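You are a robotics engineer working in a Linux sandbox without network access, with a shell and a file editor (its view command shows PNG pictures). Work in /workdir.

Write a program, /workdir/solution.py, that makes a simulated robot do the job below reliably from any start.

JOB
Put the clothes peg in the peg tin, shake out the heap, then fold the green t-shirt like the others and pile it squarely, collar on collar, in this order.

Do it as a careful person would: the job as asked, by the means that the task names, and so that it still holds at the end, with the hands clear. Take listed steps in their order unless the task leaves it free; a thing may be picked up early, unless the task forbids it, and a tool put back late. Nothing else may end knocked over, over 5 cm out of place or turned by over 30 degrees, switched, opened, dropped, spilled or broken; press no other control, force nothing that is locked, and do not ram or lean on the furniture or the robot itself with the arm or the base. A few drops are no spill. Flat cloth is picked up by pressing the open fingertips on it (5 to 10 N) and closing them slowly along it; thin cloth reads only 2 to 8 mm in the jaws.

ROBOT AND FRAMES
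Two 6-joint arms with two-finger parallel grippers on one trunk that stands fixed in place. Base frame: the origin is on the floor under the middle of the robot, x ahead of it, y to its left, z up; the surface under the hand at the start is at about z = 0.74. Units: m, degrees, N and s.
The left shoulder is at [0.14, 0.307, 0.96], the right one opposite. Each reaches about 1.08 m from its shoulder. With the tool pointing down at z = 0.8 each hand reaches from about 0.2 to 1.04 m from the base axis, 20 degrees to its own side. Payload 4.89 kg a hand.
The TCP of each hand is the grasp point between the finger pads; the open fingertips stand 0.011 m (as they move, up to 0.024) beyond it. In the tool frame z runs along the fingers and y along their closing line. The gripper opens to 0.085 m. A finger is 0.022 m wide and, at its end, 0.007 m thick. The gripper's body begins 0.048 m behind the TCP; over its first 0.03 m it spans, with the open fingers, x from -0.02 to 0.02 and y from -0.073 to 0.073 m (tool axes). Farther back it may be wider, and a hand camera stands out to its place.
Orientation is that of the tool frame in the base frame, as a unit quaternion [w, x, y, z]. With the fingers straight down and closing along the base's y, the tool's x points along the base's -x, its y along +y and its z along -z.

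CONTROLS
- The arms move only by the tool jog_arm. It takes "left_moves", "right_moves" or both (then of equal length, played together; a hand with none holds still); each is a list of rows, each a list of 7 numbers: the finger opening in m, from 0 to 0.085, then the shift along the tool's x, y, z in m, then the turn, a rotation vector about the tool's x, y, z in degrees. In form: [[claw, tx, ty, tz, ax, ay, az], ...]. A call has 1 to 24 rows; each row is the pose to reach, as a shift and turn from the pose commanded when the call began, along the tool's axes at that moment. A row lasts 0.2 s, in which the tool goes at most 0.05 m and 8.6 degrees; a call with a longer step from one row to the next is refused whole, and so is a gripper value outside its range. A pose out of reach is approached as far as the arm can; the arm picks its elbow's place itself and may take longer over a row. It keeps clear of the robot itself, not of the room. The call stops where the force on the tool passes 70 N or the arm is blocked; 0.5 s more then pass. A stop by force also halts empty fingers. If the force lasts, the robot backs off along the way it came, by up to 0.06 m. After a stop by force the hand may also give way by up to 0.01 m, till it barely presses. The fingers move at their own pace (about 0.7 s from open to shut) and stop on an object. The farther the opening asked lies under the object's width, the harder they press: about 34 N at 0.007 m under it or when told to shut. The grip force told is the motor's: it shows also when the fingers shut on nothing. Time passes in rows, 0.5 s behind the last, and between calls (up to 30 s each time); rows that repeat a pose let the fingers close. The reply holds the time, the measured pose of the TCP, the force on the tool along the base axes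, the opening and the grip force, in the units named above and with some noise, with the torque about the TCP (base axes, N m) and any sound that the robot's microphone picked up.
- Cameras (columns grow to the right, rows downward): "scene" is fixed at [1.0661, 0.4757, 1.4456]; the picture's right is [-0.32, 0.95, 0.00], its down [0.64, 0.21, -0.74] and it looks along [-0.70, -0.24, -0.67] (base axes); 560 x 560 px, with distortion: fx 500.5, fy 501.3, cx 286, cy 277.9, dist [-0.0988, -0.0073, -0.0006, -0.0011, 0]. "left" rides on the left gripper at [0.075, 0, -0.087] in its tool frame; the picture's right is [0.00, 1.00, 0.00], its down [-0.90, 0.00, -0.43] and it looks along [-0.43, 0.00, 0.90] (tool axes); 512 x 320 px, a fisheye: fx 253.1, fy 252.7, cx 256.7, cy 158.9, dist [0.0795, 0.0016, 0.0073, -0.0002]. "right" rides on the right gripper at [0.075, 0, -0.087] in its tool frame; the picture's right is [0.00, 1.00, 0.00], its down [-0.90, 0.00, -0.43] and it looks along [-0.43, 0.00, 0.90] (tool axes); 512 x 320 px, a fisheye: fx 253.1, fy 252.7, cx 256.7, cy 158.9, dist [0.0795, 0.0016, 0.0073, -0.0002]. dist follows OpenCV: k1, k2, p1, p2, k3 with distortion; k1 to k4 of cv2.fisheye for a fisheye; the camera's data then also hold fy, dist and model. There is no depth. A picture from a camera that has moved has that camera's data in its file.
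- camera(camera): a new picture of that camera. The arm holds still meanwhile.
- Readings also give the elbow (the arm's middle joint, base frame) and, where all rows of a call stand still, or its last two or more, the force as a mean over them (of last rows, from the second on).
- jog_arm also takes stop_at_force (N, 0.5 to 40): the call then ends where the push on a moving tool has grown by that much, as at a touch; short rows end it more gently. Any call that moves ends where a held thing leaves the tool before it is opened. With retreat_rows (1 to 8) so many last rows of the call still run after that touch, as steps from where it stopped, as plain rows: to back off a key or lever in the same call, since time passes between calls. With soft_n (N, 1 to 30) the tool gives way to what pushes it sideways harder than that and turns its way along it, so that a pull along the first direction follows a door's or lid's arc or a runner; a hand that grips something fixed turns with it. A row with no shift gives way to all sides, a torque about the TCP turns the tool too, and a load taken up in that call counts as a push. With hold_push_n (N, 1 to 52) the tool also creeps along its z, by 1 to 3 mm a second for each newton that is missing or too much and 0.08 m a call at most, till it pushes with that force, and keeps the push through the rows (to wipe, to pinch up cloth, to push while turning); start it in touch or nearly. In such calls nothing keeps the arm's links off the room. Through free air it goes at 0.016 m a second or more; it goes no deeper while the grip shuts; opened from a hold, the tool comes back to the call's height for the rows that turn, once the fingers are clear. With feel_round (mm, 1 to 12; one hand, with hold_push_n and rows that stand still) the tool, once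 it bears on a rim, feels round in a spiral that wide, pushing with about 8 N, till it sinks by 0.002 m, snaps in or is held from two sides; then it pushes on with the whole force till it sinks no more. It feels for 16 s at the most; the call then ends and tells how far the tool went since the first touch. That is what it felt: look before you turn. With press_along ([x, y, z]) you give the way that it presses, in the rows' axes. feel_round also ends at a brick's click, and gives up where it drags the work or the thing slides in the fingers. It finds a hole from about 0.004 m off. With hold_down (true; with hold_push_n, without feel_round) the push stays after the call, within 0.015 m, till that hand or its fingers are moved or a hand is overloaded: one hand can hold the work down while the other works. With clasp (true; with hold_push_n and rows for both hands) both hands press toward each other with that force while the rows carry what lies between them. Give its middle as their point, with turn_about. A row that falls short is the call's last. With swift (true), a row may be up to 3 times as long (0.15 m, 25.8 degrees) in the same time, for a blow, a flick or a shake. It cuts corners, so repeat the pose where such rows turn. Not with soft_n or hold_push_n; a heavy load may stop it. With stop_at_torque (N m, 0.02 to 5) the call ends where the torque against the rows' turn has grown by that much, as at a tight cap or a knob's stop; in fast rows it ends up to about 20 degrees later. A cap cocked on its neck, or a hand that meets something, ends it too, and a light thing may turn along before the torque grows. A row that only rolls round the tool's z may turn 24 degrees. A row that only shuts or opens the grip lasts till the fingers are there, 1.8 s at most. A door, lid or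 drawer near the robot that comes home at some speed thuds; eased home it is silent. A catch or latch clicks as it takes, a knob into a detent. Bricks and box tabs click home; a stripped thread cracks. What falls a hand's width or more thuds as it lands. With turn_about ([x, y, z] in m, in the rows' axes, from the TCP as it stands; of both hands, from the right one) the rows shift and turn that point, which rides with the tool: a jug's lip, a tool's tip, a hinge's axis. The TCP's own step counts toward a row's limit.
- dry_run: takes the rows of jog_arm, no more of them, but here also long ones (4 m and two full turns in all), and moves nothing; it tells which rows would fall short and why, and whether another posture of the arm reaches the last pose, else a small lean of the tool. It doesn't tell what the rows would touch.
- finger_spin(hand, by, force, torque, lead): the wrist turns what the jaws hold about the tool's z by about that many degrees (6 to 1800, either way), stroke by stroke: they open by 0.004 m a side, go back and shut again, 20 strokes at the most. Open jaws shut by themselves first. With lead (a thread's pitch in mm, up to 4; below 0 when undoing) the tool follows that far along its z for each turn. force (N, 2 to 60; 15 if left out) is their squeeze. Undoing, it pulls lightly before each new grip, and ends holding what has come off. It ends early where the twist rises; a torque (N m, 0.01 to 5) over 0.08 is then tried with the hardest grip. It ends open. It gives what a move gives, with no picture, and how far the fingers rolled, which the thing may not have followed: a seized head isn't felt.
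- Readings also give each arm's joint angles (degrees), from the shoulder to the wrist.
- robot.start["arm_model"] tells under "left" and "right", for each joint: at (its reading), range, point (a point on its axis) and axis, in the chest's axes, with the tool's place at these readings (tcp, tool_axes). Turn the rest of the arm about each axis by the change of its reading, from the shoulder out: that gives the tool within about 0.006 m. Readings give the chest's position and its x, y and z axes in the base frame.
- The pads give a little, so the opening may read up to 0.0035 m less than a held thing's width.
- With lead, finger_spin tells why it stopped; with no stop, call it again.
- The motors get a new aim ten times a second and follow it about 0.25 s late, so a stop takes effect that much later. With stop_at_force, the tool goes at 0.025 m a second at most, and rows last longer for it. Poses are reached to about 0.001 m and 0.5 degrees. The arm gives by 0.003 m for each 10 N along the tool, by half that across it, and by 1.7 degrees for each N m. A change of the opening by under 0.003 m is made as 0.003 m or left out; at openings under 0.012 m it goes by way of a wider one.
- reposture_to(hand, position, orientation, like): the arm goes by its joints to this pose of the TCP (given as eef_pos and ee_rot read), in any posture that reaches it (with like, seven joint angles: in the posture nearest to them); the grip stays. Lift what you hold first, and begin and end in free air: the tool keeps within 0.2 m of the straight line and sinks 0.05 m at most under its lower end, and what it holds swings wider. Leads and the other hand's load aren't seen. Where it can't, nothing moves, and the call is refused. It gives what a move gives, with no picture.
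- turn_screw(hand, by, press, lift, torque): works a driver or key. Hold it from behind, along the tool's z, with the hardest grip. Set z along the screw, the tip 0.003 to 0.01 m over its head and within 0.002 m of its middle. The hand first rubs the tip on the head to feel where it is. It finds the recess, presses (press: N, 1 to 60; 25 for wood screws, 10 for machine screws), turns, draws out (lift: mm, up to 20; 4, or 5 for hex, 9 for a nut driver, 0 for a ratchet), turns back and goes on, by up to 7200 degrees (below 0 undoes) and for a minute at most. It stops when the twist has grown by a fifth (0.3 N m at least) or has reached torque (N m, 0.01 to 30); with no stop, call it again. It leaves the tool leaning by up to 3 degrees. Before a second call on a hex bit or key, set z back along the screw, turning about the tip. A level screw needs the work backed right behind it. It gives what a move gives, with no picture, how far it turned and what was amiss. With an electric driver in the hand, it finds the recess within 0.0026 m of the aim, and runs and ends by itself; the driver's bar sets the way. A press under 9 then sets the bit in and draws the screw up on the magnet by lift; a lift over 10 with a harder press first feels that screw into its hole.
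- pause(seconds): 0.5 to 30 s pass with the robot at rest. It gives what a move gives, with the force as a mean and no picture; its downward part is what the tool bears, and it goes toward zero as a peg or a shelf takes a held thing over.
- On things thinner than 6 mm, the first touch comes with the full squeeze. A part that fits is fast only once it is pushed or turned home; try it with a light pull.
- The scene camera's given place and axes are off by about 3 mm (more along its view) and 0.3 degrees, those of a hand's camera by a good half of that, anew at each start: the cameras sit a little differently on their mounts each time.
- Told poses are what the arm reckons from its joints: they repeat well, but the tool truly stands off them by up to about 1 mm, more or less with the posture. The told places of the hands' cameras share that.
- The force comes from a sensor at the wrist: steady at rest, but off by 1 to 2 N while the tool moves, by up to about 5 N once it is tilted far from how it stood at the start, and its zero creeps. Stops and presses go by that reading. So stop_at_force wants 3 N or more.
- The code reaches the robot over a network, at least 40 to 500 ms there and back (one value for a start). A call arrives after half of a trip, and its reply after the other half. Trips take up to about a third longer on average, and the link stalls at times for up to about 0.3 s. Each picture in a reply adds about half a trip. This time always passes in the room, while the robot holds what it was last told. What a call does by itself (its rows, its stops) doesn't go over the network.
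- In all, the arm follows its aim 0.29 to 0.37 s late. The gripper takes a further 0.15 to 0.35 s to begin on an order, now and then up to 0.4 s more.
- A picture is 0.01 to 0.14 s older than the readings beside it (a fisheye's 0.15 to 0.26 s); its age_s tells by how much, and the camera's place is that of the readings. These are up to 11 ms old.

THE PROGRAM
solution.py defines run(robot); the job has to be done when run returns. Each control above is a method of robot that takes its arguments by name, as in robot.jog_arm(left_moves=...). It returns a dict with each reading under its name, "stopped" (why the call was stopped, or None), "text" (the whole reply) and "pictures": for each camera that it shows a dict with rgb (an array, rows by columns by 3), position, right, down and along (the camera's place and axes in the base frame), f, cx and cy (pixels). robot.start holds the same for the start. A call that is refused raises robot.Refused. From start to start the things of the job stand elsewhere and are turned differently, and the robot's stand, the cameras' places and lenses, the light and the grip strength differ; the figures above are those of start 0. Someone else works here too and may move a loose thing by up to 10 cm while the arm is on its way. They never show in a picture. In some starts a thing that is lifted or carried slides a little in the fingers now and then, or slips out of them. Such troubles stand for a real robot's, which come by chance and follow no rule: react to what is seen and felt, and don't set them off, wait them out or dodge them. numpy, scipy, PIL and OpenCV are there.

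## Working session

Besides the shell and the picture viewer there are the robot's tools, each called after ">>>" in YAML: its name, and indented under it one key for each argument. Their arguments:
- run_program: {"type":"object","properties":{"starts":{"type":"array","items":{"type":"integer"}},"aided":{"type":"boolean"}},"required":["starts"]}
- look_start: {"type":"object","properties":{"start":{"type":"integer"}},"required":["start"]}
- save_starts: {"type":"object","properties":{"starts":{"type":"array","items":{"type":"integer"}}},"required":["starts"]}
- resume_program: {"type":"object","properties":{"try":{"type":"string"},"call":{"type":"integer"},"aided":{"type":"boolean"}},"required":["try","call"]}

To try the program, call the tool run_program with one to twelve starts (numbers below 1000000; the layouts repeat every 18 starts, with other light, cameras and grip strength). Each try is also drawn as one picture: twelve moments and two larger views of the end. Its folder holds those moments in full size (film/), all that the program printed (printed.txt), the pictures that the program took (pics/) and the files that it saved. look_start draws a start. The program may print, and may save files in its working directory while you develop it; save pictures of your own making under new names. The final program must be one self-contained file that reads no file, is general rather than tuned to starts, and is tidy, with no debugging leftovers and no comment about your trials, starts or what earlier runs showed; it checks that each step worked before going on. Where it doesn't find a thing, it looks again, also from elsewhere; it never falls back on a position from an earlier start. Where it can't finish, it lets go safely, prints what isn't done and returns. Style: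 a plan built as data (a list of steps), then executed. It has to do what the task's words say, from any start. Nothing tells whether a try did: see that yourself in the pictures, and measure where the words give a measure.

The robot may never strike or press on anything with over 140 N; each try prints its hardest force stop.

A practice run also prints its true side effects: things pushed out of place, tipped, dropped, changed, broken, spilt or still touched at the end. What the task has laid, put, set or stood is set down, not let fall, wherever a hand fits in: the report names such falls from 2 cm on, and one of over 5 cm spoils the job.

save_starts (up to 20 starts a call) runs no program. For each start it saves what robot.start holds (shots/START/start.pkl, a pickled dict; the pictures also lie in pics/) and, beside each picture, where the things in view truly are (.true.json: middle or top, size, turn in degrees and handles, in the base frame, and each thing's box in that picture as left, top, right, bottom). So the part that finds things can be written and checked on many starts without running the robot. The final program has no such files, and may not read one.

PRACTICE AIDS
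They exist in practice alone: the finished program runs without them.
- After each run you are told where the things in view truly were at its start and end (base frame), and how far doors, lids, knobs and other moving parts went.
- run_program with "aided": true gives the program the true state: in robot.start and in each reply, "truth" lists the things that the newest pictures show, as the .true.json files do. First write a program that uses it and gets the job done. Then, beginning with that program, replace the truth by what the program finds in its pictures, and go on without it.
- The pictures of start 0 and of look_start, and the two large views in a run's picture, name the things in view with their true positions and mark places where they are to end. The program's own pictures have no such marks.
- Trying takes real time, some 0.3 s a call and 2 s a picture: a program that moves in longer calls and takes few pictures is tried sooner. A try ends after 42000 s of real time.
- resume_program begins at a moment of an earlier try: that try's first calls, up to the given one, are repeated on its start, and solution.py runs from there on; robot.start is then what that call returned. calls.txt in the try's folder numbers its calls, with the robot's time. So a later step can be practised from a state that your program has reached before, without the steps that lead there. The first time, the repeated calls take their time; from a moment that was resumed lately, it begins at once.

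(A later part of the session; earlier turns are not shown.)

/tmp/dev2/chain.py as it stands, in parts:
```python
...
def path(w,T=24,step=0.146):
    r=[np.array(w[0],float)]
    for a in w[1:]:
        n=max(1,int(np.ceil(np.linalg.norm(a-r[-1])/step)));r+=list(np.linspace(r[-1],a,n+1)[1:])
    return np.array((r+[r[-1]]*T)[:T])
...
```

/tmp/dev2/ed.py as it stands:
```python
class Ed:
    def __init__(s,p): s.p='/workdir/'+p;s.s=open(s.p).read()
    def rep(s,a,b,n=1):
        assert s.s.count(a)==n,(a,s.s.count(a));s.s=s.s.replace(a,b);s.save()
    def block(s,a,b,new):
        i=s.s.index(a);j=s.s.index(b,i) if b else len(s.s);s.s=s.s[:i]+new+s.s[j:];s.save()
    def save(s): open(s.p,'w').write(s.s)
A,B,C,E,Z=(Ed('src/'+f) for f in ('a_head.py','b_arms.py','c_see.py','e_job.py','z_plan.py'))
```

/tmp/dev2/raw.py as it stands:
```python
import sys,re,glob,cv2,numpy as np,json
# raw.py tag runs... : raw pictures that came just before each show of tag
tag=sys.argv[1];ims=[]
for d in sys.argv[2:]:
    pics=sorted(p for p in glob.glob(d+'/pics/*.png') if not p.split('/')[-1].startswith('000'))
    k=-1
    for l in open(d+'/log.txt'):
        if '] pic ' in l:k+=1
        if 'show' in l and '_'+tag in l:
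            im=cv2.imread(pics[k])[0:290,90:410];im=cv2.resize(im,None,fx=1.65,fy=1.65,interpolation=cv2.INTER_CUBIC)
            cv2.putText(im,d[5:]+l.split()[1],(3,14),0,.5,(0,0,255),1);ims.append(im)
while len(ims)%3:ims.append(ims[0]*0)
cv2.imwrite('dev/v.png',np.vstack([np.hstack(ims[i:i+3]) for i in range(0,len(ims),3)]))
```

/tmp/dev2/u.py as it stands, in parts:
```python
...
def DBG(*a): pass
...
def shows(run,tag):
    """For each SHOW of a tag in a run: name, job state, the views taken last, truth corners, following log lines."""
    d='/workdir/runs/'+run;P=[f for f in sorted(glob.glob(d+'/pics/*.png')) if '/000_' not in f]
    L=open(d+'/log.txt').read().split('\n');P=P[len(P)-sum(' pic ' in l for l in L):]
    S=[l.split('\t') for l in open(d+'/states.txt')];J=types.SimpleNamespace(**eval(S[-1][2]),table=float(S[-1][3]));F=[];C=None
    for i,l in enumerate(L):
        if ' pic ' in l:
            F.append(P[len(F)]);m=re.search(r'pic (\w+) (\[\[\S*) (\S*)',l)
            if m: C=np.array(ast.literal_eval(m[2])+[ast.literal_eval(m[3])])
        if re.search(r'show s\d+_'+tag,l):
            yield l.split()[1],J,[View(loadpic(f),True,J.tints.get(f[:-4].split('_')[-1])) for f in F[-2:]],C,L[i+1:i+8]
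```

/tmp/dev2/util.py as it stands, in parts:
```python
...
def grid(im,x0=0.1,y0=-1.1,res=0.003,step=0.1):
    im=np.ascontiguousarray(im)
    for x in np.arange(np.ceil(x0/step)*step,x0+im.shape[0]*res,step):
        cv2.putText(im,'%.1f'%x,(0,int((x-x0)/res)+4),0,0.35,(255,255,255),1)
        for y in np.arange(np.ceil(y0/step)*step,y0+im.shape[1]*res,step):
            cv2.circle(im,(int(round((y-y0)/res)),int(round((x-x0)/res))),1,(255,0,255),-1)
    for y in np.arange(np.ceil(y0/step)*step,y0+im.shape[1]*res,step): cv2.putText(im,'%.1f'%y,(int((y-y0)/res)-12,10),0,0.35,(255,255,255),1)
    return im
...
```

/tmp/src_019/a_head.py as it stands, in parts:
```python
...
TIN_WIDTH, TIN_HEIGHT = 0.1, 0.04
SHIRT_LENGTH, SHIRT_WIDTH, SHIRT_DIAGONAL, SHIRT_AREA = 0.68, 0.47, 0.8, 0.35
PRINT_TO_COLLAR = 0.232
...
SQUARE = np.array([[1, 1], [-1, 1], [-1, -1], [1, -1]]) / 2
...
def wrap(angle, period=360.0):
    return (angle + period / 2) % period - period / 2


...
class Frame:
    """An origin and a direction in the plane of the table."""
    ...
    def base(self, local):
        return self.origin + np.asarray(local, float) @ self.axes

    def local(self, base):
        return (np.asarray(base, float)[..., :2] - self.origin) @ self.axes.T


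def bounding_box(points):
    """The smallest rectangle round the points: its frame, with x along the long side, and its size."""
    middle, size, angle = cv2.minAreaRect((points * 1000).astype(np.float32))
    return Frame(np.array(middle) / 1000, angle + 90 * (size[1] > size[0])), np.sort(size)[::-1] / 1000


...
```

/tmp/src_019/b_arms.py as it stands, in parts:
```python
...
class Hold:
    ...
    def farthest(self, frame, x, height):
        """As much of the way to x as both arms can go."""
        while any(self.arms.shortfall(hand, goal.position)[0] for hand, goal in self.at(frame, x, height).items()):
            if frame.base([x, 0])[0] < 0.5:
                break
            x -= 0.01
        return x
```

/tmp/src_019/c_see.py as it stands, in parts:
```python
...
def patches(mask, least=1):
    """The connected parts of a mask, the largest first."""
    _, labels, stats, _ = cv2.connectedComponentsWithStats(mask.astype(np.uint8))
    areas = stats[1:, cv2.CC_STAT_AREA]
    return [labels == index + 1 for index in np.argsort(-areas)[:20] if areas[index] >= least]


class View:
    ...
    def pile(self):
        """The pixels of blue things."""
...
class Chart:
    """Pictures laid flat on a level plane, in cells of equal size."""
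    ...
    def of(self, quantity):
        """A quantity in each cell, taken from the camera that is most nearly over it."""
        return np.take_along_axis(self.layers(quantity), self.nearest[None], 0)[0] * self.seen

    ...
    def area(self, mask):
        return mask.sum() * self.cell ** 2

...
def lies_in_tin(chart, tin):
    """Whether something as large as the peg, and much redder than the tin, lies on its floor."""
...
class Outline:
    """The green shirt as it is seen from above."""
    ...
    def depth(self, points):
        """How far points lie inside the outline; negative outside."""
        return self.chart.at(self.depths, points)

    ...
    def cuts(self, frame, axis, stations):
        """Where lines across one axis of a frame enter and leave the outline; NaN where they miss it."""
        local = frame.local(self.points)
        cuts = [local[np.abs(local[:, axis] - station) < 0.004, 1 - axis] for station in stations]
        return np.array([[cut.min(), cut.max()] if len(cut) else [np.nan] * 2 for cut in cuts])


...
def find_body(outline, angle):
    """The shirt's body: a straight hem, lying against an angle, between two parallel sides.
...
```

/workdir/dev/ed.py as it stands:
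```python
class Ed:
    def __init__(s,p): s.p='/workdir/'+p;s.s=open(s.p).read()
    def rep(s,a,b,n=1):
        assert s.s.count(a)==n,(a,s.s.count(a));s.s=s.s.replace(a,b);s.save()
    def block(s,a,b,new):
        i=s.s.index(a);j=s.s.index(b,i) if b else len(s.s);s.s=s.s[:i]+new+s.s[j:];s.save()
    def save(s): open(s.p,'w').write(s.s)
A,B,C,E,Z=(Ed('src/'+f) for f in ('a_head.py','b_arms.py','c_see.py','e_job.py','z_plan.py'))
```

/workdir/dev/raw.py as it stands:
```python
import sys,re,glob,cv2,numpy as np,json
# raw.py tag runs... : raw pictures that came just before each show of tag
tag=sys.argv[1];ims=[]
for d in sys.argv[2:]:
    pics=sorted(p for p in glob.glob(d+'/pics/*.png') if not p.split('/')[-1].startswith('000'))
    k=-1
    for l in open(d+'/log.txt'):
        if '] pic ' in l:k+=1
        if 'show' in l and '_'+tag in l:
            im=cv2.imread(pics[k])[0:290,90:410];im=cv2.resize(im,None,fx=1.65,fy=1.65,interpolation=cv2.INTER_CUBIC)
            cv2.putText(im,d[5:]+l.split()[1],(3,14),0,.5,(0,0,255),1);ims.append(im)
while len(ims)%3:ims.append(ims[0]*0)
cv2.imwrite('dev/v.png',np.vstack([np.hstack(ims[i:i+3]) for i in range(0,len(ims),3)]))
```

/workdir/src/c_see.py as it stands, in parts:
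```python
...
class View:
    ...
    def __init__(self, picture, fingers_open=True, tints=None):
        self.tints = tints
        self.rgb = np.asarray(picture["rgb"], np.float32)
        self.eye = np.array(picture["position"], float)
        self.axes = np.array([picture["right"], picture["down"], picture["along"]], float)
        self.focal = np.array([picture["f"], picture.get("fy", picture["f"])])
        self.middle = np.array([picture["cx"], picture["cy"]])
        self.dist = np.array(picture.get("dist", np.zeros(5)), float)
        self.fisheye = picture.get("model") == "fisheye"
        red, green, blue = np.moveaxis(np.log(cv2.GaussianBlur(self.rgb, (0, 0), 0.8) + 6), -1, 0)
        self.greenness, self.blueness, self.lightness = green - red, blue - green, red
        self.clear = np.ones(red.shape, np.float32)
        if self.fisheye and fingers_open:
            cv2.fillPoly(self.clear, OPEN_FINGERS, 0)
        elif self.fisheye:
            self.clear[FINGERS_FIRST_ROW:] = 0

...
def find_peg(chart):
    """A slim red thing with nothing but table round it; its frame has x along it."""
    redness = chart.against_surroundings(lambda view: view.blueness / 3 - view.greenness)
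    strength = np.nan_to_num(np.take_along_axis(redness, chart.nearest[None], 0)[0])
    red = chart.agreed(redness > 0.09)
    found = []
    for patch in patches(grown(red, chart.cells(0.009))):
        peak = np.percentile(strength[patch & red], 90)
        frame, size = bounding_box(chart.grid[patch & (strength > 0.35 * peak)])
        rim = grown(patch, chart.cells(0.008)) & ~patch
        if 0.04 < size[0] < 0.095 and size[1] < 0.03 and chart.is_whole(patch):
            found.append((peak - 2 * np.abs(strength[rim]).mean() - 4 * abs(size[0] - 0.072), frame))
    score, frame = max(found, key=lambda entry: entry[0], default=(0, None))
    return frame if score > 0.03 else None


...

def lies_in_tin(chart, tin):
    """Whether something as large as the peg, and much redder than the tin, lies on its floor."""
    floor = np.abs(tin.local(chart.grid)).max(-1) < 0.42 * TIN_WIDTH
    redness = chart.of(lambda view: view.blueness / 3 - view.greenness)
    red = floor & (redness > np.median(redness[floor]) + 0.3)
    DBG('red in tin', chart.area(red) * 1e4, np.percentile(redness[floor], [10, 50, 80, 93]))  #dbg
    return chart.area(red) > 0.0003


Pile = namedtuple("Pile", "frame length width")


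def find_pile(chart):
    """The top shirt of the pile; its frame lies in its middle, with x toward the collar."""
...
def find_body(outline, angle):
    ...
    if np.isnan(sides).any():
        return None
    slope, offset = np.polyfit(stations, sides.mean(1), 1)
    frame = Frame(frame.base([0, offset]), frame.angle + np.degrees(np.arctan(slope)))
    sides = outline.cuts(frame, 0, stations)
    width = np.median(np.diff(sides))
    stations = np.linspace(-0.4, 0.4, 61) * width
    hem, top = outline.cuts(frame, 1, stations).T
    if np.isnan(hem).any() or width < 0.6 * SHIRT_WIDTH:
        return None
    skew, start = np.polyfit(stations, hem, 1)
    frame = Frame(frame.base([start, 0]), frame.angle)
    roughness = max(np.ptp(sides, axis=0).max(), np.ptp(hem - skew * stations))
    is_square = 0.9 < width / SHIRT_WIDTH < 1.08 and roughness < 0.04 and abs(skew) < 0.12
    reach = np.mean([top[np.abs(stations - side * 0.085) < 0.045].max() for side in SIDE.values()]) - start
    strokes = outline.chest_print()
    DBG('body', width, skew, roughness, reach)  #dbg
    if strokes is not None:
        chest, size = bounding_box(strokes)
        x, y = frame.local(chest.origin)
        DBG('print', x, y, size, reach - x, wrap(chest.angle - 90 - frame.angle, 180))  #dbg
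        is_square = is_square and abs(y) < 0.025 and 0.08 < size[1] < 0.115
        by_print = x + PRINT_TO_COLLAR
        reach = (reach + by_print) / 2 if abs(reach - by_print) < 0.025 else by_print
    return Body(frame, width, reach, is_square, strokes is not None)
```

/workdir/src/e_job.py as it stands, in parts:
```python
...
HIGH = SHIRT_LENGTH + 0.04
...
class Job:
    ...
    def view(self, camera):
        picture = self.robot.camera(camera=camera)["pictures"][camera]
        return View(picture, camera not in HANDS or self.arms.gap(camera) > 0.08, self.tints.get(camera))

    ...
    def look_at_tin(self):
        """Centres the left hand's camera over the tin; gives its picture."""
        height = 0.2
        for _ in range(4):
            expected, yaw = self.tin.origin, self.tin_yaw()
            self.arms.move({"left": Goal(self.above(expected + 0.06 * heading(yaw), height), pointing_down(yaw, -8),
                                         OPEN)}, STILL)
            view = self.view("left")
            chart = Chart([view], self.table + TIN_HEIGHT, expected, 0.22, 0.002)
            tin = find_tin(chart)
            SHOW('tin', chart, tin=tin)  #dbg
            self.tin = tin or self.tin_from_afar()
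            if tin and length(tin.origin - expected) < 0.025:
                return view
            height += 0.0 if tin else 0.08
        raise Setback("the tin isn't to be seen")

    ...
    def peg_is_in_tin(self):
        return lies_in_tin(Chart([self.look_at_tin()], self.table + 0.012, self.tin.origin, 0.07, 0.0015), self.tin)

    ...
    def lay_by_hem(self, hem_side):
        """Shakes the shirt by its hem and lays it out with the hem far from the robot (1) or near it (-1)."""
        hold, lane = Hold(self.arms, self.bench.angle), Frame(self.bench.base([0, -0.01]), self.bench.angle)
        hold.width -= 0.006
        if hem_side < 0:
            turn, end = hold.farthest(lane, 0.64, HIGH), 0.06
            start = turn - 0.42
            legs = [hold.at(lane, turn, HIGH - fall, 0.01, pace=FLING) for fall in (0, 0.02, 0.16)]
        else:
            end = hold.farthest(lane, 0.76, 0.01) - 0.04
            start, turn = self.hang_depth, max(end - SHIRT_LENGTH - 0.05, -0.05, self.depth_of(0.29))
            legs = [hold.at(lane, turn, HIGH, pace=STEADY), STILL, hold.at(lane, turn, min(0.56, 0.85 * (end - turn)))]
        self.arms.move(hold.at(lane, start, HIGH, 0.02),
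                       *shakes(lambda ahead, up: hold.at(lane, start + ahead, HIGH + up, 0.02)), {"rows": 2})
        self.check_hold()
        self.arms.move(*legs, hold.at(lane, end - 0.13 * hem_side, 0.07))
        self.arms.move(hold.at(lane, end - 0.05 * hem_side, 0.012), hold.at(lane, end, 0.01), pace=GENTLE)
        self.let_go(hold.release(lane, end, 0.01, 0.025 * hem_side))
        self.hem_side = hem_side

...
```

>>> run_program:
  starts: [0,3,9,11,14]
  aided: true

```text
start 0: the program ran to its end; ended at 95 s after 56 calls; force stops 0; side effects: none; picture: runs/021_start0/film.png
truly, at the start (base frame, m): clothes peg middle [0.515, 0.351, 0.746], turned -100.0 degrees; peg tin top [0.633, 0.462, 0.744], turned -83.0 degrees; green work t-shirt middle [0.624, 0.057, 0.795], its own corners (two of the hem, then the upper outer ends) [[0.548, 0.106, 0.742], [0.584, 0.081, 0.742], [0.543, 0.027, 0.758], [0.54, 0.044, 0.741]], the middle of its top edge [0.641, 0.046, 0.837], 10% lying open; peg tin middle [0.633, 0.462, 0.76], turned -83.0 degrees
truly, at the end (base frame, m): clothes peg middle [0.633, 0.462, 0.75], turned -39.0 degrees; peg tin top [0.634, 0.462, 0.744], turned -83.0 degrees; green work t-shirt middle [0.624, 0.057, 0.795], its own corners (two of the hem, then the upper outer ends) [[0.548, 0.106, 0.742], [0.584, 0.081, 0.742], [0.543, 0.027, 0.758], [0.54, 0.044, 0.741]], the middle of its top edge [0.641, 0.046, 0.837], 10% lying open; peg tin middle [0.634, 0.462, 0.76], turned -83.0 degrees; grey work shorts middle [0.965, 0.474, 0.78], its own corners (two of the hem, then the upper outer ends) [[0.916, 0.429, 0.747], [1.008, 0.372, 0.747], [1.044, 0.558, 0.747], [0.907, 0.514, 0.747]], the middle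 of its top edge [0.899, 0.578, 0.747], 20% lying open; small laundry basket middle [0.967, 0.474, 0.785], turned -101.0 degrees; folded blue t-shirt middle [0.492, -0.382, 0.77], turned 173.0 degrees; folded red t-shirt middle [0.491, -0.389, 0.749], turned 172.0 degrees
Setback in 'put the peg in the tin': test drop
Done: the peg is in its tin and the green t-shirt lies folded on the pile.

start 3: the program ran to its end; ended at 38 s after 27 calls; force stops 0; side effects: none; picture: runs/021_start3/film.png
truly, at the start (base frame, m): clothes peg middle [0.687, 0.372, 0.738], turned 142.0 degrees; peg tin top [0.747, 0.513, 0.736], turned -77.0 degrees; green work t-shirt middle [0.798, 0.104, 0.786], its own corners (two of the hem, then the upper outer ends) [[0.873, 0.054, 0.733], [0.837, 0.079, 0.733], [0.879, 0.133, 0.749], [0.882, 0.116, 0.733]], the middle of its top edge [0.781, 0.115, 0.828], 10% lying open; folded blue t-shirt middle [0.627, -0.332, 0.761], turned 171.0 degrees; folded red t-shirt middle [0.624, -0.339, 0.741], turned 169.0 degrees
truly, at the end (base frame, m): clothes peg middle [0.731, 0.473, 0.778], turned 148.0 degrees; peg tin top [0.747, 0.513, 0.736], turned -77.0 degrees; green work t-shirt middle [0.798, 0.104, 0.786], its own corners (two of the hem, then the upper outer ends) [[0.873, 0.054, 0.733], [0.837, 0.079, 0.733], [0.879, 0.133, 0.749], [0.882, 0.116, 0.733]], the middle of its top edge [0.781, 0.115, 0.828], 10% lying open; peg tin middle [0.747, 0.513, 0.752], turned -77.0 degrees; grey work shorts middle [1.13, 0.531, 0.771], its own corners (two of the hem, then the upper outer ends) [[1.08, 0.486, 0.738], [1.172, 0.428, 0.738], [1.209, 0.613, 0.738], [1.072, 0.57, 0.738]], the middle of its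 top edge [1.065, 0.635, 0.738], 20% lying open; small laundry basket middle [1.132, 0.531, 0.777], turned -101.0 degrees; folded blue t-shirt middle [0.627, -0.332, 0.761], turned 171.0 degrees; folded red t-shirt middle [0.624, -0.339, 0.741], turned 169.0 degrees
Setback in 'put the peg in the tin': test drop
Done: the peg is in its tin and the green t-shirt lies folded on the pile.

start 9: the program ran to its end; ended at 63 s after 45 calls; force stops 0; side effects: none; picture: runs/021_start9/film.png
truly, at the start (base frame, m): clothes peg middle [0.35, 0.38, 0.746], turned 14.0 degrees; peg tin top [0.33, 0.531, 0.744], turned -71.0 degrees; green work t-shirt middle [0.5, 0.137, 0.78], its own corners (two of the hem, then the upper outer ends) [[0.61, 0.149, 0.742], [0.49, 0.109, 0.741], [0.587, 0.242, 0.743], [0.582, 0.075, 0.741]], the middle of its top edge [0.381, 0.163, 0.743], 12% lying open; peg tin middle [0.33, 0.531, 0.76], turned -71.0 degrees; folded blue t-shirt middle [0.458, -0.333, 0.769], turned -178.0 degrees
truly, at the end (base frame, m): clothes peg middle [0.333, 0.53, 0.75], turned 66.0 degrees; peg tin top [0.331, 0.531, 0.744], turned -71.0 degrees; green work t-shirt middle [0.5, 0.137, 0.78], its own corners (two of the hem, then the upper outer ends) [[0.61, 0.149, 0.742], [0.49, 0.109, 0.741], [0.587, 0.242, 0.743], [0.582, 0.075, 0.741]], the middle of its top edge [0.381, 0.163, 0.743], 12% lying open; peg tin middle [0.331, 0.531, 0.76], turned -71.0 degrees; grey work shorts middle [0.714, 0.635, 0.779], its own corners (two of the hem, then the upper outer ends) [[0.677, 0.579, 0.746], [0.78, 0.546, 0.746], [0.77, 0.735, 0.746], [0.648, 0.659, 0.746]], the middle of its top edge [0.624, 0.719, 0.746], 20%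 lying open; small laundry basket middle [0.716, 0.635, 0.785], turned -87.0 degrees; folded blue t-shirt middle [0.458, -0.333, 0.769], turned -178.0 degrees; folded red t-shirt middle [0.452, -0.341, 0.749], turned -180.0 degrees
Setback in 'put the peg in the tin': test drop
Done: the peg is in its tin and the green t-shirt lies folded on the pile.

start 11: the program ran to its end; ended at 41 s after 28 calls; force stops 0; side effects: clothes peg was let fall 4 cm into its place; picture: runs/021_start11/film.png
truly, at the start (base frame, m): clothes peg middle [0.316, 0.269, 0.739], turned 157.0 degrees; peg tin top [0.408, 0.458, 0.737], turned 140.0 degrees; green work t-shirt middle [0.507, 0.115, 0.773], its own corners (two of the hem, then the upper outer ends) [[0.398, 0.095, 0.735], [0.515, 0.144, 0.734], [0.428, 0.004, 0.736], [0.42, 0.171, 0.734]], the middle of its top edge [0.627, 0.098, 0.736], 12% lying open; grey work shorts middle [0.701, 0.617, 0.773], its own corners (two of the hem, then the upper outer ends) [[0.668, 0.559, 0.74], [0.774, 0.533, 0.739], [0.75, 0.721, 0.74], [0.633, 0.636, 0.739]], the middle of its top edge [0.606, 0.695, 0.739], 20% lying open; peg tin middle [0.408, 0.458, 0.753], turned 140.0 degrees; small laundry basket middle [0.703, 0.618, 0.778], turned -83.0 degrees
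truly, at the end (base frame, m): clothes peg middle [0.395, 0.455, 0.743], turned 144.0 degrees; peg tin top [0.408, 0.458, 0.737], turned 140.0 degrees; green work t-shirt middle [0.507, 0.115, 0.773], its own corners (two of the hem, then the upper outer ends) [[0.398, 0.095, 0.735], [0.515, 0.144, 0.734], [0.428, 0.004, 0.736], [0.42, 0.171, 0.734]], the middle of its top edge [0.627, 0.098, 0.736], 12% lying open; peg tin middle [0.408, 0.458, 0.753], turned 140.0 degrees; grey work shorts middle [0.701, 0.617, 0.773], its own corners (two of the hem, then the upper outer ends) [[0.668, 0.559, 0.74], [0.774, 0.533, 0.739], [0.75, 0.721, 0.74], [0.633, 0.636, 0.739]], the middle of its top edge [0.606, 0.695, 0.739], 20% lying open; small laundry basket middle [0.703, 0.618, 0.778], turned -83.0 degrees; folded blue t-shirt middle [0.522, -0.368, 0.762], turned -172.0 degrees; folded red t-shirt middle [0.518, -0.377, 0.742], turned -174.0 degrees
Setback in 'put the peg in the tin': test drop
Done: the peg is in its tin and the green t-shirt lies folded on the pile.

start 14: the program ran to its end; ended at 42 s after 27 calls; force stops 0; side effects: none; picture: runs/021_start14/film.png
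truly, at the start (base frame, m): clothes peg middle [0.33, -0.065, 0.744], turned -134.0 degrees; peg tin top [0.316, 0.079, 0.742], turned -84.0 degrees; green work t-shirt middle [0.507, -0.274, 0.792], its own corners (two of the hem, then the upper outer ends) [[0.419, -0.251, 0.74], [0.461, -0.263, 0.739], [0.438, -0.327, 0.756], [0.43, -0.312, 0.739]], the middle of its top edge [0.526, -0.279, 0.834], 10% lying open; grey work shorts middle [0.702, 0.229, 0.778], its own corners (two of the hem, then the upper outer ends) [[0.669, 0.171, 0.744], [0.774, 0.145, 0.744], [0.751, 0.332, 0.744], [0.634, 0.248, 0.744]], the middle of its top edge [0.607, 0.307, 0.744], 20% lying open; small laundry basket middle [0.704, 0.229, 0.783], turned -83.0 degrees; peg tin middle [0.316, 0.079, 0.758], turned -84.0 degrees
truly, at the end (base frame, m): clothes peg middle [0.324, 0.06, 0.767], turned -116.0 degrees; peg tin top [0.316, 0.079, 0.742], turned -84.0 degrees; green work t-shirt middle [0.507, -0.274, 0.792], its own corners (two of the hem, then the upper outer ends) [[0.419, -0.251, 0.74], [0.461, -0.263, 0.739], [0.438, -0.327, 0.756], [0.43, -0.312, 0.739]], the middle of its top edge [0.526, -0.279, 0.834], 10% lying open; peg tin middle [0.316, 0.079, 0.758], turned -84.0 degrees; folded blue t-shirt middle [0.508, -0.761, 0.767], turned -171.0 degrees; grey work shorts middle [0.702, 0.229, 0.778], its own corners (two of the hem, then the upper outer ends) [[0.669, 0.171, 0.744], [0.774, 0.145, 0.744], [0.751, 0.332, 0.744], [0.634, 0.248, 0.744]], the middle of its top edge [0.607, 0.307, 0.744], 20% lying open; small laundry basket middle [0.704, 0.229, 0.783], turned -83.0 degrees; folded red t-shirt middle [0.506, -0.768, 0.747], turned -173.0 degrees
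Setback in 'put the peg in the tin': test drop
Done: the peg is in its tin and the green t-shirt lies folded on the pile.
```

```bash
cd /workdir/dev && cat > /tmp/e1.py <<'EOF'
from ed import *
C.block("def lies_in_tin", "Pile = namedtuple", '''def lies_in_tin(chart, tin):
    """Whether something as large as the peg, and much redder than the tin, lies within the rim and not across it."""
    inside = np.abs(tin.local(chart.grid)).max(-1) < 0.43 * TIN_WIDTH
    redness = chart.of(lambda view: view.redness)
    for red in patches(inside & (redness > np.median(redness[inside]) + 0.3), 0.00025 / chart.cell ** 2):
        peg, size = bounding_box(chart.grid[red])
        ends = peg.base([[size[0] / 2, 0], [-size[0] / 2, 0]])
        DBG('red in tin', chart.area(red) * 1e4, np.abs(tin.local(ends)).max(-1))  #dbg
        return np.abs(tin.local(ends)).max(-1).min() < 0.4 * TIN_WIDTH
    return False


''')
C.rep("lambda view: view.blueness / 3 - view.greenness", "lambda view: view.redness")
C.rep('''green - red, blue - green, red
''','''green - red, blue - green, red
        self.redness = self.blueness / 3 - self.greenness
''')
E.rep('''"""Centres the left hand's camera over the tin; gives its picture."""''','''"""Centres the left hand's camera over the tin; gives the chart of what it sees there."""''')
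E.rep('''            view = self.view("left")
            chart = Chart([view], self.table + TIN_HEIGHT, expected, 0.22, 0.002)''','''            chart = Chart([self.view("left")], self.table + TIN_HEIGHT, expected, 0.22, 0.002)''')
E.rep('''< 0.025:
                return view''','''< 0.025:
                return chart''')
E.rep("lies_in_tin(Chart([self.look_at_tin()], self.table + 0.012, self.tin.origin, 0.07, 0.0015), self.tin)","lies_in_tin(self.look_at_tin(), self.tin)")
EOF
python3 - < /tmp/e1.py; cat > t2.py <<'EOF'
import u
from u import *
out=[]
u.DBG=lambda *a: out.append(a)
for d in sorted(glob.glob('/workdir/runs/01[2-9]*')+glob.glob('/workdir/runs/02*')):
    r=os.path.basename(d)
    try: S=list(shows(r,'tin'))
    except Exception as e: continue
    res=[]
    for n,J,V,C,L in S:
        if not L[0].startswith('red in'): continue
        m=[l for l in open(d+'/log.txt') if 'show '+n in l][0]; tin=eval(m[m.index('Frame'):])
        out.clear(); ok=lies_in_tin(Chart(V[-1:],J.table+.04,tin.origin,.1,.002),tin)
        res.append(f"{float(L[0].split()[3]):.0f}>{int(ok)}"+(f"({out[0][1]:.1f} {out[0][2].min():.3f})" if out else ''))
    if res: print(r[1:].replace('_start',':'),*res,end=' | ')
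EOF
python3 t2.py
```

```text
12:0 0>0 7>1(6.0 0.024) | 12:12 0>0 8>1(7.1 0.025) | 12:2 0>0 8>1(6.7 0.019) | 12:4 0>0 9>1(7.5 0.024) | 12:5 0>0 8>1(6.9 0.024) | 12:9 0>0 8>1(6.7 0.024) | 18:1 0>0 8>1(7.1 0.026) 8>1(6.9 0.025) | 18:14 0>0 9>1(7.9 0.024) 9>1(7.4 0.025) | 18:3 0>0 7>1(6.5 0.018) | 18:4 0>0 0>0 9>1(7.5 0.026) 9>1(7.4 0.023) | 18:5 0>0 8>1(6.8 0.022) 8>1(6.8 0.023) | 18:6 0>0 9>1(7.2 0.025) 9>1(7.6 0.023) | 19:0 0>0 7>1(5.9 0.022) 7>1(5.8 0.022) | 19:11 0>0 9>1(7.4 0.026) | 19:12 0>0 8>1(7.2 0.021) 8>1(7.2 0.024) | 19:15 0>0 9>1(7.4 0.023) | 19:17 0>0 9>1(7.6 0.024) 9>1(7.8 0.025) | 19:2 0>0 8>1(6.7 0.025) 8>1(6.8 0.023) | 19:21 0>0 8>1(7.2 0.020) 8>1(7.0 0.021) | 19:23 0>0 8>1(6.6 0.022) 7>1(6.0 0.023) | 19:3 0>0 8>1(7.0 0.024) | 19:7 0>0 7>1(5.5 0.023) 7>1(6.0 0.021) | 19:8 0>0 9>1(7.6 0.017) | 19:9 0>0 8>1(6.9 0.024) | 20:0 0>0 1>0 1>0(2.9 0.044) 1>0 1>0 | 20:1 0>0 0>0 8>1(7.2 0.025) | 20:10 0>0 2>1(2.6 0.033) 8>1(6.8 0.024) | 20:12 0>0 8>1(8.1 0.005) | 20:13 0>0 0>0 9>1(8.2 0.024) | 20:2 0>0 10>1(8.1 0.033) | 20:3 0>0 0>0 0>0 11>1(8.8 0.024) | 20:4 0>0 0>0 9>1(7.2 0.025) | 20:5 0>0 0>0 10>1(8.8 0.024) | 20:6 0>0 0>0 0>0 9>1(7.8 0.027) | 20:7 0>0 0>0 9>1(7.4 0.024) | 20:8 0>0 0>0 0>0 10>1(8.3 0.025) | 21:0 0>0 0>0 7>1(5.6 0.023) | 21:11 0>0 7>1(6.6 0.025) | 21:14 0>0 8>1(7.5 0.020) | 21:3 0>0 3>0(4.4 0.046) | 21:9 0>0 0>0 8>1(7.0 0.025) | 
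```

```bash
cd /workdir && grep -h -A1 "^body" runs/01[6-9]*/log.txt | grep -B1 "^print" | grep -v "^--" | paste - - | awk '{print $2,$5,"|",$7,$8,$10,$11,$12,$13}' | column -c 200 | head -40; grep -E "^(flat|body|print|SETB)" runs/019_start8/log.txt runs/019_start3/log.txt runs/019_start15/log.txt runs/019_start9/log.txt runs/019_start11/log.txt| sed 's/runs.019_start//; s/.log.txt//' | cut -c1-90
```

```text
8:SETBACK a move was cut short: stopped in row 6 (left hand): the held thing left the tool
8:body 0.5378 0.0204 0.0355 0.506
8:print 0.2463 -0.1744 [0.173 0.074] 0.2598 89.2259
8:flat 0.7589 0.77 0.7589 True False
8:body 0.5545 -0.0004 0.0527 0.5333
8:print 0.2573 -0.1557 [0.174 0.074] 0.276 -88.0393
8:flat 0.7858 0.8 0.7858 True False
8:body 0.5736 -0.0498 0.0448 0.5584
8:print 0.27 -0.1352 [0.171 0.083] 0.2885 -78.3541
8:flat 0.7973 0.81 0.7973 True False
8:SETBACK the shirt doesn't come to lie open
3:SETBACK the shirt has slipped out of the fingers
15:body 0.4461 -0.0116 0.0083 0.6581
15:print 0.4511 0.0186 [0.169 0.095] 0.207 0.35
15:flat 0.8464 0.86 0.8464 True True
15:SETBACK the first fold isn't right
9:body 0.4615 0.0017 0.0056 0.6456
9:flat 0.8727 0.88 0.8727 False True
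9:body 0.4556 -0.0638 0.031 0.6312
9:print 0.4105 0.0261 [0.171 0.091] 0.2207 2.9183
9:flat 0.8346 0.84 0.8727 True False
9:body 0.465 0.0472 0.0154 0.6578
9:print 0.4263 0.0052 [0.169 0.092] 0.2315 -0.463
9:flat 0.8754 0.88 0.8754 True True
11:SETBACK the shirt has slipped out of the fingers
11:body 0.4567 -0.0528 0.0327 0.6136
11:flat 0.8053 0.82 0.8053 False True
11:body 0.4792 -0.0262 0.0107 0.6139
11:flat 0.8197 0.83 0.8197 False True
11:body 0.4638 0.0361 0.0143 0.5995
11:print 0.3881 -0.0033 [0.175 0.095] 0.2114 1.6213
11:flat 0.8069 0.82 0.8197 True Truebash: column: command not found
```

```bash
cd /workdir && cat dev/hl.py dev/hl2.py | head -70; for d in runs/01[4-9]*; do grep -E "^(body|print|half [0-9])" $d/log.txt | grep -B2 "^half" | grep -v "^--" | paste - - - | awk -v d=$(basename $d) '{printf "%s reach %.3f px %.3f diff %s half %s\n", d,$5,$7,$11,$14}'; done
```

```text
import sys,re,numpy as np
np.set_printoptions(precision=3,suppress=True)
for d in sys.argv[1:]:
    L=open(d+'/log.txt').read().split('\n');pic=None;out=''
    for i,l in enumerate(L):
        if '] pic ' in l and '[[' in l:
            p=l[l.index('[['):].split();pic=np.array(eval(p[0])+[eval(p[1])]);op=p[2]
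        if l.startswith('print'):pr=l.split()[-2];bd=L[i-1].split()[1:];o0=op
        m=re.search(r's\d+_(half|final) Pile\(Frame\((\[.*?\]),(.*?)\),(.*?),',l)
        if m:
            o=np.array(eval(m[2]));a=np.radians(float(m[3]));h=float(m[4]);ax=np.array([[np.cos(a),np.sin(a)],[-np.sin(a),np.cos(a)]])
            q=(pic[:,:2]-o)@ax.T+[h/2+(0.009 if m[1]=='final' else 0),0]
            f=' '.join(f'{c}{x*100:.0f},{y*100:.0f}' for c,(x,y) in zip('HHSSN',q))
            if m[1]=='half':
                g=[re.findall(r'g([\d.]+)',x) for x in L[i:i+8] if ' ho ' in x]
                print(d[5:],'open',o0,'reach',bd[-1],'p2c',pr,'| half %.3f'%h,f,g[:1])
            else: print('        ',f,L[i+1][:12],L[i+2][:95] if L[i+2].startswith('fit') else '')
import sys,re,numpy as np
np.set_printoptions(precision=3,suppress=True)
for d in sys.argv[1:]:
    L=open(d+'/log.txt').read().split('\n');pic=None
    for i,l in enumerate(L):
        if '] pic ' in l and '[[' in l:
            p=l[l.index('[['):].split();pic=np.array(eval(p[0])+[eval(p[1])]);op=p[2]
        if l.startswith('print'):pr=float(l.split()[-2]);px=float(l.split()[1]);bd=L[i-1].split()[1:]
        if l.startswith('half place'):
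            h=[x for x in L[i:i+5] if ' ho ' in x]
            if not h:continue
            a,b=[np.array(x.split(),float)[:2] for x in re.findall(r'[lr]:\[(.*?)\]',h[0])]
            n=np.array([(a-b)[1],-(a-b)[0]]);n/=np.linalg.norm(n);dn=(pic[:,:2]-a)@n;dn*=np.sign(dn[4]);way=l.split()[2]
        m=re.search(r's\d+_(half) Pile\(Frame\((\[.*?\]),(.*?)\),(.*?),',l)
        if m:
            o=np.array(eval(m[2]));a=np.radians(float(m[3]));h=float(m[4]);ax=np.array([[np.cos(a),np.sin(a)],[-np.sin(a),np.cos(a)]])
            q=(pic[:,:2]-o)@ax.T+[h/2,0]
            print(d[5:],way,'print',px,'p2c',pr,'flat H,N from pinch',dn[[0,1,4]],'half N %.3f len %.3f'%(q[4,0],h))
014_start10 reach 0.625 px 0.390 diff 0.2345 half 0.3667
014_start13 reach 0.626 px 0.393 diff 0.2337 half 0.3664
014_start14 reach 0.638 px 0.441 diff 0.1966 half 0.3705
014_start16 reach 0.601 px 0.369 diff 0.2313 half 0.3606
018_start1 reach 0.661 px 0.429 diff 0.2318 half 0.3671
018_start14 reach 0.624 px 0.391 diff 0.2323 half 0.3573
018_start3 reach 0.607 px 0.388 diff 0.2198 half 0.3876
018_start4 reach 0.673 px 0.438 diff 0.2355 half 0.357
018_start5 reach 0.632 px 0.419 diff 0.2129 half 0.3664
018_start6 reach 0.626 px 0.393 diff 0.2323 half 0.3567
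019_start0 reach 0.633 px 0.395 diff 0.2379 half 0.3582
019_start12 reach 0.617 px 0.393 diff 0.2244 half 0.3501
019_start15 reach 0.658 px 0.451 diff 0.207 half 0.3338
019_start17 reach 0.618 px 0.389 diff 0.2288 half 0.3489
019_start2 reach 0.636 px 0.404 diff 0.2325 half 0.3519
019_start21 reach 0.506 px 0.405 diff 0.1017 half 0.3512
019_start23 reach 0.631 px 0.395 diff 0.2357 half 0.3589
019_start7 reach 0.646 px 0.420 diff 0.2259 half 0.3637
019_start9 reach 0.658 px 0.426 diff 0.2315 half 0.349
```

```bash
cd /workdir/dev && sed -i 's/0.00025 \/ chart.cell/0.0004 \/ chart.cell/' ../src/c_see.py && cat > t3.py <<'EOF'
import u
from u import *
out=[]
u.DBG=lambda *a: out.append(a)
for d in sorted(glob.glob('/workdir/runs/01[2-9]*')):
    r=os.path.basename(d)
    try: S=list(shows(r,'flat'))
    except Exception as e: continue
    for n,J,V,C,L in S:
        o=Outline(Chart(V,J.table+.005,J.bench.base([.38,0]),np.array([.52,.65])))
        side=1 if J.bench.local(C[:2]).mean(0)[0]>0.35 else -1
        out.clear(); b=find_body(o,J.bench.angle+90+90*side)
        if not b or not b.front_up or not b.is_square: continue
        st=np.linspace(-.14,.14,15); top=o.cuts(b.frame,1,st)[:,1]
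        reach=out[0][4]
        print(r[1:],n,side,'diff %.3f'%out[1][4],'collar depth %.3f'%J.bench.local(b.frame.base([reach,0]))[0],'N-reach %.3f'%(b.frame.local(C[4])[0]-reach),((top-reach)*1000).round().astype(int))
EOF
python3 t3.py
```

```text
13_start0 s11_flat 1 diff 0.225 collar depth 0.029 N-reach -0.015 [-24 -18  -9   4  -4  -9 -12 -15 -13 -15 -11  -4 -16 -24 -32]
13_start12 s11_flat 1 diff 0.229 collar depth 0.017 N-reach -0.011 [-31 -27 -18 -11   2   3  -6 -11 -11 -11 -12 -11  -7 -30 -55]
13_start12 s12_flat 1 diff 0.240 collar depth -0.020 N-reach -0.023 [-37 -25 -13  -1  -2 -15 -16 -17 -15 -12 -10  -1 -15 -33 -42]
13_start2 s13_flat -1 diff 0.218 collar depth 0.637 N-reach -0.002 [-33 -24 -12  -3   6   0  -8 -12 -13 -19 -17  -8 -14 -22 -31]
13_start2 s14_flat -1 diff 0.232 collar depth 0.665 N-reach -0.003 [-41 -30 -22 -14  -4   4  -8 -17 -16 -16 -18 -10  -4 -19 -26]
14_start10 s13_flat 1 diff 0.235 collar depth 0.118 N-reach -0.010 [-30 -21 -15  -2  -5 -10 -16 -17 -14  -7  -1 -11 -19 -26 -35]
14_start13 s14_flat 1 diff 0.234 collar depth 0.120 N-reach -0.013 [-28 -19 -14   0  -1 -11 -14 -16 -17 -13  -8  -5 -17 -25 -31]
14_start14 s13_flat -1 diff 0.145 collar depth 0.608 N-reach -0.072 [  9  -1   0  -5  -8 -11 -14 -12  -2  -1  -4  -4  -7  -5  -3]
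14_start14 s14_flat -1 diff 0.197 collar depth 0.642 N-reach -0.027 [ -2   3   4   1   3  -8 -12 -10 -10  -9  -5  -6  -9  -7 -11]
14_start16 s16_flat 1 diff 0.231 collar depth 0.128 N-reach -0.021 [-33 -24 -17  -5  -3 -11 -17 -17 -20 -19 -12  -2 -18 -26 -34]
14_start3 s14_flat 1 diff 0.136 collar depth -0.015 N-reach -0.017 [ -1   0   1   7   3  -8 -11 -12 -12  -7 -11 -11 -11 -10  -9]
18_start1 s20_flat 1 diff 0.232 collar depth 0.098 N-reach -0.009 [-32 -24 -18 -13   1   0  -6  -8 -10 -12  -8  -3  -8 -25 -40]
18_start14 s15_flat 1 diff 0.232 collar depth 0.121 N-reach -0.014 [-37 -27 -19  -9   1  -9 -12 -14 -16 -14  -8  -1 -11 -21 -31]
18_start3 s14_flat -1 diff 0.213 collar depth 0.646 N-reach -0.019 [-15  -7   0  -5 -22 -26 -24 -19 -16  -9   0  -9 -17 -29 -43]
18_start3 s15_flat -1 diff 0.220 collar depth 0.635 N-reach -0.019 [-22 -10  -4  -1 -23 -21 -22 -16 -12  -3  -8 -17 -23 -31 -43]
18_start4 s21_flat 1 diff 0.235 collar depth 0.005 N-reach -0.016 [-34 -26 -17  -2  -4 -10 -13 -13 -13  -8  -4  -6 -17 -27 -33]
18_start5 s15_flat -1 diff 0.213 collar depth 0.657 N-reach -0.019 [-22 -12  -4   3  -7 -18 -22 -23 -24 -21  -9  -4 -16 -22 -31]
18_start6 s21_flat 1 diff 0.232 collar depth 0.106 N-reach -0.012 [-26 -18 -10  -5   6  -1  -8  -8 -10 -14 -11  -6 -16 -25 -33]
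19_start0 s15_flat 1 diff 0.238 collar depth 0.004 N-reach -0.006 [-34 -27 -18  -3   5  -1  -4  -5  -3  -3  -6 -14 -22 -30 -36]
19_start11 s23_flat 1 diff 0.211 collar depth 0.122 N-reach -0.011 [-25 -19  -8  -2   0  -9 -15 -17 -18 -12  -6  -4 -18 -27 -37]
19_start12 s16_flat 1 diff 0.224 collar depth 0.040 N-reach -0.016 [-34 -27 -21 -10  -4 -11 -16 -16 -17 -14  -8   2 -11 -21 -29]
19_start15 s16_flat -1 diff 0.207 collar depth 0.683 N-reach -0.017 [-37 -28 -21 -11   1  -1 -21 -22 -22 -20 -16  -4 -10 -15 -22]
19_start17 s15_flat 1 diff 0.229 collar depth 0.039 N-reach -0.016 [-28 -21 -11   2  -3 -11 -14 -14 -16 -12  -7  -2 -14 -22 -30]
19_start2 s15_flat 1 diff 0.232 collar depth 0.060 N-reach -0.021 [-33 -23 -15   0  -5 -13 -15 -18 -17 -15  -7  -7 -17 -24 -37]
19_start21 s18_flat 1 diff 0.102 collar depth -0.026 N-reach -0.020 [  2   2   1   2  -7  -4  -5 -10  -9  -2  -6  -3 -15 -19 -20]
19_start23 s15_flat 1 diff 0.236 collar depth -0.001 N-reach -0.018 [-32 -21 -12   1  -2 -11 -12 -16 -20 -17  -8  -6 -20 -29 -41]
19_start7 s16_flat 1 diff 0.226 collar depth 0.107 N-reach -0.016 [-38 -26 -18  -5 -15 -18 -19 -22 -20 -14   1  -4 -14 -21 -29]
19_start9 s20_flat 1 diff 0.231 collar depth 0.070 N-reach -0.015 [-33 -21 -12  -1  -8 -13 -15 -16 -14 -10   1  -8 -19 -28 -36]
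```

```bash
cd /workdir/dev && cat > /tmp/e1.py <<'EOF'
from ed import *
C.rep('''        by_print = x + PRINT_TO_COLLAR
        reach = (reach + by_print) / 2 if abs(reach - by_print) < 0.025 else by_print
''','''        collar_shows = start + reach > np.interp([-0.14, 0.14], stations, top).mean() + 0.018
        reach = reach if collar_shows else x + PRINT_TO_COLLAR
''')
C.rep("width < 0.6 * SHIRT_WIDTH:", "not 0.6 < width / SHIRT_WIDTH < 1.12:")
E.rep('''            turn, end = hold.farthest(lane, 0.64, HIGH), 0.06
            start = turn - 0.42
''','''            turn = hold.farthest(lane, 0.64, HIGH)
            start, end = turn - 0.42, np.clip(turn - 0.58, 0.02, 0.06)
''')
EOF
python3 - < /tmp/e1.py; grep -h "^body" ../runs/01[2-9]*/log.txt | awk '{printf "%.2f\n",$2}' | sort | uniq -c | tr '\n' ' '; cat > t4.py <<'EOF'
import u
from u import *
for d in sorted(glob.glob('/workdir/runs/01[4-9]*')):
    r=os.path.basename(d)
    try: S=list(shows(r,'final'))
    except Exception as e: print(r,e); continue
    for n,J,V,C,L in S:
        try: o=Outline(Chart(V[-1:],J.pile_top+.01,J.pile.frame.origin,.45,.002))
        except Exception as e: continue
        box,size=bounding_box(o.points); box=Frame(box.origin,J.pile.frame.angle+wrap(box.angle-J.pile.frame.angle,180))
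        print(r[1:],n,L[0].split()[1],'fill %.3f'%(o.area/size.prod()),size,-o.depth(box.base(SQUARE*size)))
EOF
python3 t4.py; cd ..; python3 dev/raw.py final runs/018_* runs/019_*
```

```text
      1 0.44       2 0.45      11 0.46      22 0.47       9 0.48       1 0.54       1 0.55       1 0.57 14_start10 s16_final [-0.191 fill 0.941 [0.379 0.276] [0.023 0.017 0.012 0.022]
14_start10 s17_final [-0.191 fill 0.939 [0.382 0.265] [0.021 0.015 0.014 0.022]
14_start10 s18_final [-0.197 fill 0.913 [0.387 0.278] [0.027 0.024 0.018 0.031]
14_start13 s17_final [-0.186 fill 0.918 [0.374 0.274] [0.025 0.03  0.013 0.026]
14_start14 s17_final [-0.342 fill 0.877 [0.371 0.27 ] [0.029 0.028 0.023 0.03 ]
14_start14 s18_final [-0.271 fill 0.799 [0.394 0.223] [0.045 0.04  0.042 0.031]
14_start14 s19_final [-0.226 fill 0.779 [0.39  0.224] [0.053 0.011 0.037 0.03 ]
14_start14 s20_final [-0.22 fill 0.771 [0.393 0.22 ] [0.053 0.011 0.049 0.028]
14_start16 s19_final [-0.185 fill 0.940 [0.365 0.27 ] [0.022 0.015 0.013 0.019]
015_start14 [Errno 2] No such file or directory: '/workdir/runs/015_start14/states.txt'
016_start14 [Errno 2] No such file or directory: '/workdir/runs/016_start14/states.txt'
017_start14 [Errno 2] No such file or directory: '/workdir/runs/017_start14/states.txt'
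18_start1 s23_final 0.0556 fill 0.905 [0.374 0.285] [0.032 0.041 0.007 0.03 ]
18_start14 s19_final -0.0066 fill 0.759 [0.27 0.08] [ 0.004 -0.001  0.018  0.044]
18_start14 s20_final 0.0444 fill 0.940 [0.358 0.282] [0.029 0.023 0.009 0.022]
18_start14 s21_final 0.0444 fill 0.940 [0.359 0.282] [0.027 0.023 0.01  0.023]
18_start14 s22_final 0.0444 fill 0.938 [0.359 0.282] [0.028 0.024 0.01  0.022]
18_start4 s24_final 0.0397 fill 0.936 [0.364 0.284] [0.027 0.013 0.007 0.027]
18_start5 s18_final 0.0689 fill 0.911 [0.387 0.283] [0.039 0.017 0.028 0.028]
18_start5 s19_final 0.0529 fill 0.873 [0.402 0.282] [0.034 0.046 0.04  0.026]
18_start5 s20_final 0.0529 fill 0.900 [0.389 0.297] [0.042 0.03  0.032 0.027]
18_start6 s24_final 0.047 fill 0.939 [0.362 0.283] [0.027 0.014 0.01  0.022]
19_start0 s18_final 0.0418 fill 0.930 [0.37  0.286] [0.028 0.015 0.011 0.024]
19_start12 s19_final 0.0438 fill 0.927 [0.356 0.276] [0.022 0.014 0.022 0.025]
19_start17 s18_final 0.0479 fill 0.936 [0.357 0.283] [0.022 0.02  0.011 0.021]
19_start2 s18_final 0.0428 fill 0.928 [0.363 0.29 ] [0.028 0.016 0.007 0.029]
19_start21 s21_final 0.0408 fill 0.931 [0.364 0.286] [0.028 0.022 0.005 0.026]
19_start23 s18_final 0.0631 fill 0.916 [0.372 0.287] [0.031 0.031 0.01  0.026]
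19_start7 s19_final 0.0474 fill 0.926 [0.369 0.285] [0.024 0.019 0.018 0.03 ]
```

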